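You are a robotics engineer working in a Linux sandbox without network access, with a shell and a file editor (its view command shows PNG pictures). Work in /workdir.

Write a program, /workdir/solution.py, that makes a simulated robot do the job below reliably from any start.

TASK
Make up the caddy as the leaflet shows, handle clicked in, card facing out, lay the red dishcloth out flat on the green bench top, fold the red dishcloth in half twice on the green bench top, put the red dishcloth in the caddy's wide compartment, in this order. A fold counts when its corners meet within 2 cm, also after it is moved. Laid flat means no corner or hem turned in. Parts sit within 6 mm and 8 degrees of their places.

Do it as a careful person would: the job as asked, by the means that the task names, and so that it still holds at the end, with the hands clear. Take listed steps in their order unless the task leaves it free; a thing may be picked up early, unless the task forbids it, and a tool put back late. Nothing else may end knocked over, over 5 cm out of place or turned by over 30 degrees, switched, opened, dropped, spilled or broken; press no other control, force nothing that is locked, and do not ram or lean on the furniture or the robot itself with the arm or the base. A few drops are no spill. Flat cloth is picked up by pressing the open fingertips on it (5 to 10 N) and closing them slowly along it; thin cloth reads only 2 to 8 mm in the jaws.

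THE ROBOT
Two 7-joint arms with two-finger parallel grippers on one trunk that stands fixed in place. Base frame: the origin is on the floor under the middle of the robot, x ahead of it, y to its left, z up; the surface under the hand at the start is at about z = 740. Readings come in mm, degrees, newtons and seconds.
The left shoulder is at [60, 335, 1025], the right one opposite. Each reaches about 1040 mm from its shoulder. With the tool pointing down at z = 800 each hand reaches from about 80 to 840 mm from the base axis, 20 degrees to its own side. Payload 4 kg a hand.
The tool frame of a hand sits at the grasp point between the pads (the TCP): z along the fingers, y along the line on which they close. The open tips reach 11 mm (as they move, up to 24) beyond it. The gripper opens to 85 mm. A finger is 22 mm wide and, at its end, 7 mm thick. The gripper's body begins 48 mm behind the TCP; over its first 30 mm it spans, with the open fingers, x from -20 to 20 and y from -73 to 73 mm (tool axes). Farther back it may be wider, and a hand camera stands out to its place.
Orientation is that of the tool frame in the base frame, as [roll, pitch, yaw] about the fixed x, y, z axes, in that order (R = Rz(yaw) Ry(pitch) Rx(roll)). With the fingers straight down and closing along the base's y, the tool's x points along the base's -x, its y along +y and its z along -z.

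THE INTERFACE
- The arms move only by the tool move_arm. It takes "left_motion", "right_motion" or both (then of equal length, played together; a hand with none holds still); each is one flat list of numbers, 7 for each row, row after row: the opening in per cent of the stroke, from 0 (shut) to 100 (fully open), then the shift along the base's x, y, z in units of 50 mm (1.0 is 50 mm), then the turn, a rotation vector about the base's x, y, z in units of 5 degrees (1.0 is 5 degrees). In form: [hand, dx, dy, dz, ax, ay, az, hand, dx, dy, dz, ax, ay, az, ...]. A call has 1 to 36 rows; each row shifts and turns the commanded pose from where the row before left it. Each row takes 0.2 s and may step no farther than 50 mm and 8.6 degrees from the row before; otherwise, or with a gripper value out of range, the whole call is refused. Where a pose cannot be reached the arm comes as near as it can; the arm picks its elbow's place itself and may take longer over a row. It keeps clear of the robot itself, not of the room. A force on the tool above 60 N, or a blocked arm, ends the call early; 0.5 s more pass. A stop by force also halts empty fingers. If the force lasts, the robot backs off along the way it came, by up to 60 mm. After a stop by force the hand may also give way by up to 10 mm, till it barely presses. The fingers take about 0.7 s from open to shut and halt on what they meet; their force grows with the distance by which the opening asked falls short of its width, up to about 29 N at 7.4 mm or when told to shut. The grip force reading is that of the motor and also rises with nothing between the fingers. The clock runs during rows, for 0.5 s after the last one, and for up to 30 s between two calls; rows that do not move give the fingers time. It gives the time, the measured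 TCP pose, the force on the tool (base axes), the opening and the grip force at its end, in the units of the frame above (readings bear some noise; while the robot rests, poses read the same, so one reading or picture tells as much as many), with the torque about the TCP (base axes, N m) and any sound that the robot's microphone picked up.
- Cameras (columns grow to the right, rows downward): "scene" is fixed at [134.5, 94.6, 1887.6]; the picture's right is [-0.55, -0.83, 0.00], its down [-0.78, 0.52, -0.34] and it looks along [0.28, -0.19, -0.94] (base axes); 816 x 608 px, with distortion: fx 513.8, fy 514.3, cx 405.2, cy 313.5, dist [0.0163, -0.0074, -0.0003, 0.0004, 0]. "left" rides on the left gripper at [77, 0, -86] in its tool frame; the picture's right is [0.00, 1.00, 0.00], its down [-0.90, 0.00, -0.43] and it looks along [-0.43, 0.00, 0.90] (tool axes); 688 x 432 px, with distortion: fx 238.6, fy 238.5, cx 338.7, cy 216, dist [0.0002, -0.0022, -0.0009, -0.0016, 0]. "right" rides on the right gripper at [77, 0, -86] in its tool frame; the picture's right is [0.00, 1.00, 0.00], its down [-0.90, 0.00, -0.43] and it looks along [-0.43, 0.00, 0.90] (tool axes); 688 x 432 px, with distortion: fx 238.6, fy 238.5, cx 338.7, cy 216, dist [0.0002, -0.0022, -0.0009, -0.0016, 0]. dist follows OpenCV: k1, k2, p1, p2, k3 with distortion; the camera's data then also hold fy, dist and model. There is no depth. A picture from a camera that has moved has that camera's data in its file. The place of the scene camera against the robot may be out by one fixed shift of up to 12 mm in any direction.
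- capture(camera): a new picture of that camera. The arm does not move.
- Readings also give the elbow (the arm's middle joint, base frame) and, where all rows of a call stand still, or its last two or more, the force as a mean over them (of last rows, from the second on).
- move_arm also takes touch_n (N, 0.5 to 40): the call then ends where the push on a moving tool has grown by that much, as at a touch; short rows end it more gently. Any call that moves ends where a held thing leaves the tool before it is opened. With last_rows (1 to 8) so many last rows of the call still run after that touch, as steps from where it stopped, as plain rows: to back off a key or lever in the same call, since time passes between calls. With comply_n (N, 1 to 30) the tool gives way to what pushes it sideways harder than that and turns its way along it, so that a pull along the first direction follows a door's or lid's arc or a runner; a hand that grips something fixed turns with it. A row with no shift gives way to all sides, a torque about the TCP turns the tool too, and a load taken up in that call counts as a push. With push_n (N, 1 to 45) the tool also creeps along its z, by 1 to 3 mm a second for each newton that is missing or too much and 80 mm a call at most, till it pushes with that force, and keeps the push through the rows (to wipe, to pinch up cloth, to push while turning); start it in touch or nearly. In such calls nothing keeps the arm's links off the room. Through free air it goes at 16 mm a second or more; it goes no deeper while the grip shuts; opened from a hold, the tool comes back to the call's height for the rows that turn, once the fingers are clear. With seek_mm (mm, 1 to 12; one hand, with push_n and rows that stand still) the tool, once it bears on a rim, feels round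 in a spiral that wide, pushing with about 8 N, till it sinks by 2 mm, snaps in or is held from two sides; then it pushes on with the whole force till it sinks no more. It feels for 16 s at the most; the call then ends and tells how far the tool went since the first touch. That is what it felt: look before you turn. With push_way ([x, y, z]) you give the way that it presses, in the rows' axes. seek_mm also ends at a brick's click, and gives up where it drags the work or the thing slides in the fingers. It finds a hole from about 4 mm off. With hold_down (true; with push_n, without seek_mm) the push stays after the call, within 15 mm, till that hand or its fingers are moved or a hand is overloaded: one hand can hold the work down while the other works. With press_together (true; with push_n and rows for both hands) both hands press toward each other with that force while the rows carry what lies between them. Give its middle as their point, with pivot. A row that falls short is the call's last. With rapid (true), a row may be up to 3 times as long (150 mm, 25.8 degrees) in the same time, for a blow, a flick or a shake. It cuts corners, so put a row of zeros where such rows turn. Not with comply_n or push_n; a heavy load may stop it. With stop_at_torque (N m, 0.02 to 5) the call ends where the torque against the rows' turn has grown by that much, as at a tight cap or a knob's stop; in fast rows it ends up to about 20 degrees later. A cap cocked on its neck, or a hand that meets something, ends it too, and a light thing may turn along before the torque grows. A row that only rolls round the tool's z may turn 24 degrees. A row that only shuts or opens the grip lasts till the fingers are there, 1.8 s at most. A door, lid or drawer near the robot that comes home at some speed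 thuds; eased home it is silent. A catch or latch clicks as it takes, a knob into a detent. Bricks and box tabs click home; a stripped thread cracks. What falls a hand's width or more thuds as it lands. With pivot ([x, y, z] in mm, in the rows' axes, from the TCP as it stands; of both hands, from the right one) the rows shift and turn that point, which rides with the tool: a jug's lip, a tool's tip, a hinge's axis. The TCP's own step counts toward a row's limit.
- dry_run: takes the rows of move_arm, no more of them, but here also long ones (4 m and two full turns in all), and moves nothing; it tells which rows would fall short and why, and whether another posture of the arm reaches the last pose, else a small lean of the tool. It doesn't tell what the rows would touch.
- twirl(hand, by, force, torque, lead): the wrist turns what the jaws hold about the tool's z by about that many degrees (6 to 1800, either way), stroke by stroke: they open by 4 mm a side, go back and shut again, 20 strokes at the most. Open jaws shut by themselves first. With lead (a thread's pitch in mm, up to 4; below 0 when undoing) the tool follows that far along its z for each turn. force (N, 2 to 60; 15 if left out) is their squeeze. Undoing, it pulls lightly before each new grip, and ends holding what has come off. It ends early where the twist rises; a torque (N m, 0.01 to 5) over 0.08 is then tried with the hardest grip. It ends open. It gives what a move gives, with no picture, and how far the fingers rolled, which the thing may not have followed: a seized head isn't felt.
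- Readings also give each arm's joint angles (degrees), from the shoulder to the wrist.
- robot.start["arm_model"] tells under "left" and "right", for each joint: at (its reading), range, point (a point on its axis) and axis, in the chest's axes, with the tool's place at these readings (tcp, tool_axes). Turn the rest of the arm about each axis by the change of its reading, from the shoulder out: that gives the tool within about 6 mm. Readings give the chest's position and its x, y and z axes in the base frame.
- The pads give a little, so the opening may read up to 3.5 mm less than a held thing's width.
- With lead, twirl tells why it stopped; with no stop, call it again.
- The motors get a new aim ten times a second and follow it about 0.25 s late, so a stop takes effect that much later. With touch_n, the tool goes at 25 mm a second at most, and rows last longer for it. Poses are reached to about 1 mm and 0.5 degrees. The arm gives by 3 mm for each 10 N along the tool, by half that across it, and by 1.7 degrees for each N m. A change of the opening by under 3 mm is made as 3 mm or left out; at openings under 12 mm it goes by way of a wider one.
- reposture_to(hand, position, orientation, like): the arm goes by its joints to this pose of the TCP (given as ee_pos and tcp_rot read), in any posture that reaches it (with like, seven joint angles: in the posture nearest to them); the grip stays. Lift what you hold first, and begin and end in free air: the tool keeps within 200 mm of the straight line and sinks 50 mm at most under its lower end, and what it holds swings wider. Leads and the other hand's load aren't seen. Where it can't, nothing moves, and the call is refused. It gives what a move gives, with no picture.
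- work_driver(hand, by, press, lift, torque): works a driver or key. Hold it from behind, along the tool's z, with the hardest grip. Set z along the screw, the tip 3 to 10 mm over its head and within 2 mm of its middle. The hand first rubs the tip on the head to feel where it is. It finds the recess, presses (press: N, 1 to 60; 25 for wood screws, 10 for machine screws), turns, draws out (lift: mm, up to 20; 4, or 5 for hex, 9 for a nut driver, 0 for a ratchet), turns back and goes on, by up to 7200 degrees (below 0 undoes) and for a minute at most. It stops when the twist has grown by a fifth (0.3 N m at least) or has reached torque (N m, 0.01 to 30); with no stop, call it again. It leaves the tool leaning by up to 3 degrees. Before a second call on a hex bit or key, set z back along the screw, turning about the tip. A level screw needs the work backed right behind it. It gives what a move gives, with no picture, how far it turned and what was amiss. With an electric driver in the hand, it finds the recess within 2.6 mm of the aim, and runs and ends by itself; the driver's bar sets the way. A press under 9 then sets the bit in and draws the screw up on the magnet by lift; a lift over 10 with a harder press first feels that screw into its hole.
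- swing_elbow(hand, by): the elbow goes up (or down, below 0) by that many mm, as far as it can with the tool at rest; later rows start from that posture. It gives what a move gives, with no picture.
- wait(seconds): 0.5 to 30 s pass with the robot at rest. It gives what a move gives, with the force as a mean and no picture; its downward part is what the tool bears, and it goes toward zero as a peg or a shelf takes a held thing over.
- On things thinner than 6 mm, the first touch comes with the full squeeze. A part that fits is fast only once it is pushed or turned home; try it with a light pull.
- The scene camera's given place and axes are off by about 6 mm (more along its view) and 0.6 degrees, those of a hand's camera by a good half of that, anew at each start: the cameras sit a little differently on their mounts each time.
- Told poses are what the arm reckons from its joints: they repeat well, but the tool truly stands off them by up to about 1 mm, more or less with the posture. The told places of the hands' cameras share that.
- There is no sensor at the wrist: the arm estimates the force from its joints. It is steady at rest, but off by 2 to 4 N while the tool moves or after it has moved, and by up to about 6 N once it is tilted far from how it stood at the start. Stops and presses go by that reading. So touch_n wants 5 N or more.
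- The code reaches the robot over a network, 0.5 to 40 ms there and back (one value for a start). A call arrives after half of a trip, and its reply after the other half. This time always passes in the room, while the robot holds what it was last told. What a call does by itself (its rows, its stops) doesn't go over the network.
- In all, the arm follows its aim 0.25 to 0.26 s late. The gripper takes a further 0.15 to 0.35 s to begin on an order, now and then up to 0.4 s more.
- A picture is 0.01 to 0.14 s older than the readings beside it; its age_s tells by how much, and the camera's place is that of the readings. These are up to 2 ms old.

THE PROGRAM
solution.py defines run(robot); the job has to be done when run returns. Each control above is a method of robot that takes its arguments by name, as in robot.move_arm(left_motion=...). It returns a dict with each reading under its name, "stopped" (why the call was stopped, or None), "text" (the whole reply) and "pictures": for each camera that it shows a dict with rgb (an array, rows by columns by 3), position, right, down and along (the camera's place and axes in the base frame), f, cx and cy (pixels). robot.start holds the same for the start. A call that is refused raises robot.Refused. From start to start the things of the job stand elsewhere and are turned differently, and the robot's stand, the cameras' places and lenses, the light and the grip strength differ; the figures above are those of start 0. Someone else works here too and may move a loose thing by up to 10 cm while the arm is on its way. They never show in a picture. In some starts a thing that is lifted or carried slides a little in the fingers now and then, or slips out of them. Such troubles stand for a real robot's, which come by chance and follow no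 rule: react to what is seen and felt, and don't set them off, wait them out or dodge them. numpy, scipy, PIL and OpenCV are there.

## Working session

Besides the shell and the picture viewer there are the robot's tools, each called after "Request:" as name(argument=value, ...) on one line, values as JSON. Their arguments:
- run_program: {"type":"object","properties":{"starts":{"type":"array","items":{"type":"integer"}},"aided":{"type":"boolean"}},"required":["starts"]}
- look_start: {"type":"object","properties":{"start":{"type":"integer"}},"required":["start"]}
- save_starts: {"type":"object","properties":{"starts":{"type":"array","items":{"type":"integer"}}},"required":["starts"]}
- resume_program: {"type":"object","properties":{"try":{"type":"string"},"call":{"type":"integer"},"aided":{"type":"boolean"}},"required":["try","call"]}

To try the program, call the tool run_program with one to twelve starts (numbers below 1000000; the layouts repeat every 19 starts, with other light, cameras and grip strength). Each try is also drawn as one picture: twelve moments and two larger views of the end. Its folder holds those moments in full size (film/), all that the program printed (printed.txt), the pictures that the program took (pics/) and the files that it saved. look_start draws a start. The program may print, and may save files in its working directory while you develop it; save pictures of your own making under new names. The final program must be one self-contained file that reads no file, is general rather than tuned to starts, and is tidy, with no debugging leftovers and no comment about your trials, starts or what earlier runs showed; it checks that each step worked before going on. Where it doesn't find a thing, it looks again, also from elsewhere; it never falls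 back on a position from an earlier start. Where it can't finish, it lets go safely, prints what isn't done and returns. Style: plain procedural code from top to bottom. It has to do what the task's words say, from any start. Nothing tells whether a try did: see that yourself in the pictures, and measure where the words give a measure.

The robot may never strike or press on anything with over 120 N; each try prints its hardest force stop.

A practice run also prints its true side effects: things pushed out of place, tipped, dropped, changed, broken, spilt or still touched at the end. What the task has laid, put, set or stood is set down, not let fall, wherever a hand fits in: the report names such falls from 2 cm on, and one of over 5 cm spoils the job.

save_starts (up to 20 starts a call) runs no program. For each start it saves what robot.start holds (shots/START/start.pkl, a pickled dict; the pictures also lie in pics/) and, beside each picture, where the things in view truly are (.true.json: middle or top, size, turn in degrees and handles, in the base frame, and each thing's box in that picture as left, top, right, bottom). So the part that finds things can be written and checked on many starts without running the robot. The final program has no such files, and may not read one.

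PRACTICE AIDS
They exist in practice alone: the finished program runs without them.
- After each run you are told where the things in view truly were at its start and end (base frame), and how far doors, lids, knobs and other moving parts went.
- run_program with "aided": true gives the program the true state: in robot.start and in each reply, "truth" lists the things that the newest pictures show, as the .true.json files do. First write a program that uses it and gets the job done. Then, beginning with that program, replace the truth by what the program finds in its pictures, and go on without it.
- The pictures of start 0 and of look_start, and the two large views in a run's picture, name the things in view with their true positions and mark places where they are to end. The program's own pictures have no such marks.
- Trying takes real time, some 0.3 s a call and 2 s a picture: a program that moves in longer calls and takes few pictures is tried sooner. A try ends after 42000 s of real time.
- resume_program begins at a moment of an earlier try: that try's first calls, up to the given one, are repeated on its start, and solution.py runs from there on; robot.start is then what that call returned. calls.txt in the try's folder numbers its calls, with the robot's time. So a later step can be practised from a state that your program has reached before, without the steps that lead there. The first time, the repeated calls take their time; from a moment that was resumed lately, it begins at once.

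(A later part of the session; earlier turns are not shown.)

```bash
cd /workdir; ls; ls src dev | head -150; wc -l src/*.py
```

```text
dev
pics
runs
shots
solution.py
src
src_024
src_026
src_038
src_042
src_old
start0
dev:
b.py
build.py
c_fit.npy
calls.py
cl.py
common.py
cv.py
cz.py
devwrap.py
e1.py
e10.py
e11.py
e12.py
e13.py
e14.py
e15.py
e16.py
e17.py
e17m.py
e18.py
e18m.py
e19.py
e2.py
e20.py
e21.py
e22.py
e23.py
e24.py
e25.py
e26.py
e27.py
e28.py
e28m.py
e29.py
e3.py
e30.py
e31.py
e4.py
e5.py
e6.py
e7.py
e8.py
e9.py
ed.py
f2.py
last.py
lib0.py
m1.py
m2.py
m3.py
m4.py
mkstate.py
mock.py
mounts.pkl
old_see.py
pm.py
pp.py
raw.py
sm.py
st.py
t_fit.npy
tc.py
v1.py
v2.py
v3.py
v4.py
v5.py
v6.py
v7.py
viz.py

src:
a_head.py
b_motion.py
c_camera.py
d_see_parts.py
e_assembly.py
f_see_cloth.py
g_cloth.py
   64 src/a_head.py
  256 src/b_motion.py
   54 src/c_camera.py
  208 src/d_see_parts.py
  250 src/e_assembly.py
  257 src/f_see_cloth.py
  450 src/g_cloth.py
 1539 total
```

```bash
cd /workdir; cat src/a_head.py src/b_motion.py src/c_camera.py
```

```text
from contextlib import suppress

import cv2
import numpy as np
from scipy.ndimage import gaussian_filter
from scipy.optimize import least_squares
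from scipy.spatial.transform import Rotation

HANDS = ("left", "right")
SHOULDER = {"left": np.array([60.0, 335.0, 1025.0]), "right": np.array([60.0, -335.0, 1025.0])}
SIDE_OF = {"left": 1, "right": -1}
EASY_JOINTS = [0, 22, 0, 86, 0, 72, 0]
CAMERA_IN_TOOL = np.array([77.0, 0.0, -86.0])
SIGHT_IN_TOOL = np.array([-0.15, 0.0, 1.0])
FINGER_ROW = 245
BENCH_Z = 740.0
TRAY_Z = 746.0
CADDY_Z = 744.0
CLEAR_Z = 885.0
AHEAD, LEFTWARD = np.eye(2)
TIP = 24.0
SIDE = 290.0
STRIPE = 11.0
CHECK = SIDE / 6 - STRIPE
ROUNDS = 16
ATTEMPTS = 5
STEPS = ("making up the caddy", "laying the dishcloth out flat", "folding it twice", "putting it in the caddy")

COLOURS = {"teal": (-1.15, 0.5, 0.5), "white": (0, 0, 1), "pale": (-0.6, 0, 1.3), "wood": (1, 0, -1.5), "green": (-0.8, 1, -0.2)}
HOLE_X = -6.3
HOLES = {"brush": (64, 23.2), "tub": (0, 25.4), "bottle": (-64, 22.4)}

# The parts in the leaflet's order: place on the tray (from the insert), place in the caddy (foot above its floor),
# fingertips on the part, turn and lean of the tool against the part, width in the jaws, depth of the seat.
PARTS = {
    "insert": dict(tray=(0, 0, 0), home=(-109, 0, 0), tips=(29, 0, 33), turn=180, lean=15, width=50, depth=36),
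    "handle": dict(tray=(65, 0, 0), home=(-58.4, 0, 0), tips=(0, 0, 104), turn=270, lean=0, width=6, depth=36),
    "brush": dict(tray=(-100, -72, -90), home=(HOLE_X, 64, 0), tips=(0, 0, 60), turn=180, lean=0, width=31, depth=30),
    "tub": dict(tray=(-100, 0, -90), home=(HOLE_X, 0, 0), tips=(0, 0, 72), turn=180, lean=0, width=47, depth=30),
    "bottle": dict(tray=(-100, 72, -90), home=(HOLE_X, -64, 0), tips=(0, 0, 109), turn=180, lean=0, width=24, depth=30),
    "card": dict(tray=(-168, 50, -90), home=(50, -108.3, 8), tips=(0, 0, 40), turn=180, lean=0, width=1, depth=28),
    "pad": dict(tray=(-168, -62, -90), home=(50, 120, 8), tips=(0, 0, 36), turn=270, lean=0, width=62, depth=24),
}
# How each thing is looked at: the point aimed at, the tool's turn against the thing, and the tool's height.
VIEWS = {"caddy": ((0, 15), 270, 995), "insert": ((-60, 0), 180, 960), "handle": ((55, 0), 180, 960),
         "brush": ((-40, 0), 180, 930), "tub": ((-35, 0), 180, 930), "bottle": ((-30, 0), 180, 940),
         "card": ((0, 70), 180, 930), "pad": ((0, 0), 270, 900)}
# Where the caddy is held to slide it, empty and made up: the point, the tool's height, the width in the jaws.
BY_CHANNEL = ((-58.4, 0), 780, 15)
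BY_POCKET = ((50, 121), 768, 72)

state = {}


class Trouble(Exception):
    """A step that cannot be completed."""


class Setback(Trouble):
    """A step that went wrong and may be begun anew."""


class Slipped(Setback):
    """A held thing has left the fingers."""


# ---------------------------------------------------------------- geometry

def unit(v):
    v = np.asarray(v, float)
    return v / max(np.linalg.norm(v), 1e-9)


def heading(angle):
    return np.array([np.cos(np.radians(angle)), np.sin(np.radians(angle))])


def left_of(way):
    return np.array([-way[1], way[0]])


def angle_of(v):
    return float(np.degrees(np.arctan2(v[1], v[0])))


def wrap(angle, period=360.0):
    return (angle + period / 2) % period - period / 2


def turn_matrix(vector):
    return Rotation.from_rotvec(vector, degrees=True).as_matrix()


def pose(xy, z, yaw, lean=(0.0, 0.0)):
    """A tool pose: place, yaw, and the lean of the fingers towards x and y in degrees."""
    return np.array([xy[0], xy[1], z, yaw, lean[0], lean[1]], float)


def tool_axes(p):
    return turn_matrix([p[5], -p[4], 0]) @ turn_matrix([0, 0, p[3]]) @ np.diag([-1.0, 1.0, -1.0])


def shifted(p, dxy=(0.0, 0.0), dz=0.0):
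    return p + np.array([dxy[0], dxy[1], dz, 0, 0, 0])


def at_height(p, z):
    return shifted(p, dz=z - p[2])


# ---------------------------------------------------------------- arms

def other(hand):
    return "right" if hand == "left" else "left"


def note(reply):
    """Keeps a reply's readings and follows each tool's yaw without wrapping it."""
    state["reply"] = reply
    state["clicked"] = state.get("clicked") or "snap" in reply["text"] or "click" in reply["text"]
    for hand in HANDS:
        axes = Rotation.from_euler("xyz", reply[hand + "_tcp_rot"], degrees=True).as_matrix()
        lean = unit(axes[:2, 2]) * np.degrees(np.arccos(np.clip(-axes[2, 2], -1, 1)))
        upright = turn_matrix([-lean[1], lean[0], 0]) @ axes
        place = np.array(reply[hand + "_ee_pos"], float)
        expected = easy_yaw(hand, place) - SIDE_OF[hand] * reply[hand + "_joint angles"][6]
        yaw = expected + wrap(angle_of(-upright[:2, 0]) - expected)
        state[hand] = pose(place, place[2], yaw, lean)
    return reply


def here(hand):
    return state[hand].copy()


def width(hand):
    return state["reply"][hand + "_width"]


def force(hand):
    return np.array(state["reply"][hand + "_wrist_force"], float)


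def row(hand, start, end, opening=None):
    turn = Rotation.from_matrix(tool_axes(end) @ tool_axes(start).T).as_rotvec(degrees=True)
    opening = state["opening"][hand] if opening is None else opening
    return [min(100.0, opening / 0.85), *((end - start)[:3] / 50), *(turn / 5)]


def play(rows, **options):
    """Plays rows for one or both hands, up to the first stop."""
    count = len(next(iter(rows.values())))
    calls = -(-count // 36)
    for part in np.array_split(np.arange(count), calls):
        motion = {hand + "_motion": [float(v) for i in part for v in rows[hand][i]] for hand in rows}
        reply = note(state["robot"].move_arm(**motion, **options))
        if reply["stopped"]:
            break
    return reply


def steps_along(paths, stride, turn):
    """The hands' poses, in step, through equally long lists of poses, at most so many mm and degrees apart."""
    steps = {hand: [here(hand)] for hand in paths}
    for leg in zip(*paths.values()):
        ways = [end - steps[hand][-1] for hand, end in zip(paths, leg)]
        count = max(max(np.linalg.norm(w[:3]) / stride, np.linalg.norm(w[3:]) / turn) for w in ways)
        for hand, end in zip(paths, leg):
            steps[hand] += list(np.linspace(steps[hand][-1], end, max(1, int(np.ceil(count))) + 1)[1:])
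    return steps


def can_follow(paths):
    """Whether the arms could go through these poses, by a dry run."""
    steps = steps_along(paths, 400, 60)
    motion = {h + "_motion": [float(v) for a, b in zip(s, s[1:]) for v in row(h, a, b)] for h, s in steps.items()}
    text = state["robot"].dry_run(**motion)["text"]
    if "every row is in reach" not in text: print("dry", text[:300])  #D
    return "every row is in reach" in text


def move_both(paths, speed=220.0, turn=40.0, **options):
    """Moves the hands through equally long lists of poses, in step, at mm/s and degrees/s."""
    while True:
        steps = steps_along(paths, speed / 5, turn / 5)
        reply = play({h: [row(h, a, b) for a, b in zip(s, s[1:])] for h, s in steps.items()}, **options)
        interrupted = "left the tool" in (reply["stopped"] or "")
        if interrupted:
            note(state["robot"].wait(seconds=0.7))
        check_holds()
        if not interrupted:
            break
        done = int(np.argmin(sum(np.linalg.norm(np.array(s[1:]) - here(h), axis=1) for h, s in steps.items())))
        paths = {h: s[min(done + 2, len(s) - 1):] for h, s in steps.items()}
    if not options:
        for hand in paths:
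            if np.linalg.norm((here(hand) - steps[hand][-1])[:3]) > 12:
                raise Setback(f"the {hand} arm did not get where it was sent")
    return reply


def check_holds():
    """Raises Slipped if a hand that should hold something has shut on nothing."""
    for hand, least in list(state["holds"].items()):
        if width(hand) < least:
            del state["holds"][hand]
            raise Slipped(f"the {hand} hand lost its hold")


def move(hand, *poses, **options):
    return move_both({hand: poses}, **options)


def set_opening(hand, opening):
    """The opening that the hand's next rows ask for."""
    state["opening"][hand] = opening


def grip(hands, opening, step=85.0, **options):
    """Brings the fingers to an opening, by at least the step in each row."""
    hands = [hands] if isinstance(hands, str) else hands
    count = max(1, int(min(abs(state["opening"][h] - opening) for h in hands) / step))
    plan = {}
    for hand in hands:
        openings = np.linspace(state["opening"][hand], opening, count + 1)[1:]
        plan[hand] = [row(hand, here(hand), here(hand), w) for w in openings]
        set_opening(hand, opening)
        state["holds"].pop(hand, None)
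    return play(plan, **options)


def easy_yaw(hand, xy):
    """The yaw at which the last joint is in the middle of its range."""
    return angle_of(np.asarray(xy[:2]) - SHOULDER[hand][:2]) + 180


def twist_of(hand, p):
    """By how much a pose turns the last joint beyond its comfortable range."""
    return max(0, abs(p[3] - easy_yaw(hand, p)) - 158)


def nearest_yaw(hand, xy, yaw, period=180.0, near=None):
    """Of the yaws that differ by the period, the comfortable one nearest to the present one."""
    near = here(hand)[3] if near is None else near
    return min((yaw + period * k for k in range(-8, 9)), key=lambda y: abs(y - near) + 100 * twist_of(hand, pose(xy, 0, y)))


def wrist_of(hand, p):
    """The way from shoulder to wrist; the arm is straight when it is 735 mm long."""
    return p[:3] - 310 * tool_axes(p)[:, 2] - SHOULDER[hand]


def stretch_of(hand, p):
    return np.linalg.norm(wrist_of(hand, p))


def cramped(hand, p):
    """Whether a pose folds the elbow shut, stands the upper arm upright or brings the tool in line with the forearm."""
    wrist, tool = wrist_of(hand, p), tool_axes(p)[:, 2]
    length = np.clip(np.linalg.norm(wrist), 200, 730)
    rise = np.arctan2(wrist[2], np.linalg.norm(wrist[:2]))
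    upper_arm = np.degrees(rise + np.arccos((length ** 2 + 78645) / (842 * length)))
    forearm = np.degrees(rise - np.arccos((length ** 2 - 78645) / (628 * length)))
    return length < 255 or upper_arm > 85 or forearm - angle_of([tool[:2] @ unit(wrist[:2]), tool[2]]) < 11


def within_reach(hand, p):
    """The pose, leaned so that the arm is neither stretched straight nor cramped."""
    away = unit(p[:2] - SHOULDER[hand][:2])
    p = p.copy()
    for _ in range(45):
        if stretch_of(hand, p) > 690:
            p[4:] += away
        elif cramped(hand, p):
            p[4] -= 1
        else:
            break
    return p


def travel(hand, *poses, speed=240.0):
    """Moves a hand through free air, leaning it on the way wherever the arm needs that."""
    path = [here(hand), *poses]
    steps = []
    for start, end in zip(path, path[1:]):
        count = int(max(np.linalg.norm((end - start)[:3]) / (speed / 5 - 4), np.linalg.norm((end - start)[3:]) / 8)) + 1
        steps += [within_reach(hand, p) for p in np.linspace(start, end, count + 1)[1:]]
    move(hand, *steps, speed=speed, turn=42)


def go_to(hand, p, z=930.0):
    """Goes up to a height at least, across, and down to a pose."""
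    z = max(z, p[2], here(hand)[2])
    travel(hand, at_height(here(hand), z), at_height(p, z), p)


def rest_pose(hand):
    place = SHOULDER[hand][:2] + [360, 200 * SIDE_OF[hand]]
    return pose(place, 1000, easy_yaw(hand, place))


def rest(hand):
    """Takes a hand out to its own side, unless it is there."""
    if np.linalg.norm((here(hand) - rest_pose(hand))[:3]) > 20:
        go_to(hand, rest_pose(hand))


def withdraw(hand):
    """Takes an empty hand up and aside from wherever it has stopped, and on to an easy posture."""
    aside = shifted(here(hand), 90 * SIDE_OF[hand] * LEFTWARD)
    with suppress(Setback):
        travel(hand, shifted(here(hand), dz=60), at_height(aside, max(aside[2], 950)))
    ready_arm(hand)


def ready_arm(hand):
    """Brings an arm to an easy posture, with the elbow up and the last joint centred."""
    p = pose(SHOULDER[hand][:2] + [450, 0], 1020, 180)
    turn = Rotation.from_matrix(tool_axes(p)).as_euler("xyz", degrees=True)
    note(state["robot"].reposture_to(hand=hand, position=p[:3].tolist(), orientation=turn.tolist(), like=EASY_JOINTS))


# ---------------------------------------------------------------- cameras

def take(camera):
    """A new picture, with the camera's place and axes corrected for how it sits on its mount."""
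    picture = dict(state["robot"].capture(camera=camera)["pictures"][camera])
    picture["position"] = np.asarray(picture["position"], float)
    picture["axes"] = np.stack([picture[k] for k in ("right", "down", "along")], 1)
    picture["free rows"] = FINGER_ROW - 35 * (camera in state["holds"])
    picture["calibrated"] = state["mount"][camera].any()
    return remounted(picture, state["mount"][camera])


def remounted(picture, mount):
    """The picture with its camera shifted and turned in its own axes."""
    axes = picture["axes"]
    return {**picture, "position": picture["position"] + axes @ mount[:3], "axes": axes @ turn_matrix(mount[3:])}


def project(picture, points):
    """Pixels of points in the base frame; what lies behind the camera falls far outside."""
    local = (np.asarray(points, float) - picture["position"]) @ picture["axes"]
    depth = np.maximum(local[..., 2], 1e-3)
    x, y = np.clip(local[..., 0] / depth, -3, 3), np.clip(local[..., 1] / depth, -3, 3)
    k1, k2, p1, p2, k3 = picture["dist"]
    r2 = np.minimum(x * x + y * y, 4.0)
    gain = 1 + r2 * (k1 + r2 * (k2 + r2 * k3))
    u = picture["cx"] + picture["f"] * (x * gain + 2 * p1 * x * y + p2 * (r2 + 2 * x * x))
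    v = picture["cy"] + picture["fy"] * (y * gain + p1 * (r2 + 2 * y * y) + 2 * p2 * x * y)
    return np.stack([u, v], -1)


def plan_view(picture, image, middle, half, z, step=1.0, unseen=0.0):
    """An image laid onto a level plane; rows run along y and columns along x."""
    ticks = np.arange(-half, half + step / 2, step)
    x, y = np.meshgrid(middle[0] + ticks, middle[1] + ticks)
    uv = project(picture, np.stack([x, y, np.full_like(x, z)], -1)).astype(np.float32)
    return cv2.remap(image, uv[..., 0], uv[..., 1], cv2.INTER_LINEAR, borderValue=unseen)


def view_pose(hand, target, z, yaw):
    """The pose at a height from which a point shows amid the part of the picture that the fingers leave free."""
    p = pose(target, z, nearest_yaw(hand, target, yaw, 360))
    for _ in range(6):
        p = within_reach(hand, pose(p, z, p[3]))
        camera, sight = p[:3] + tool_axes(p) @ CAMERA_IN_TOOL, tool_axes(p) @ SIGHT_IN_TOOL
        p[:2] += (target - camera - sight * (target[2] - camera[2]) / sight[2])[:2]
    return p


def look(hand, target, z, yaw):
    go_to(hand, view_pose(hand, np.asarray(target, float), z, yaw))
    return take(hand)
```

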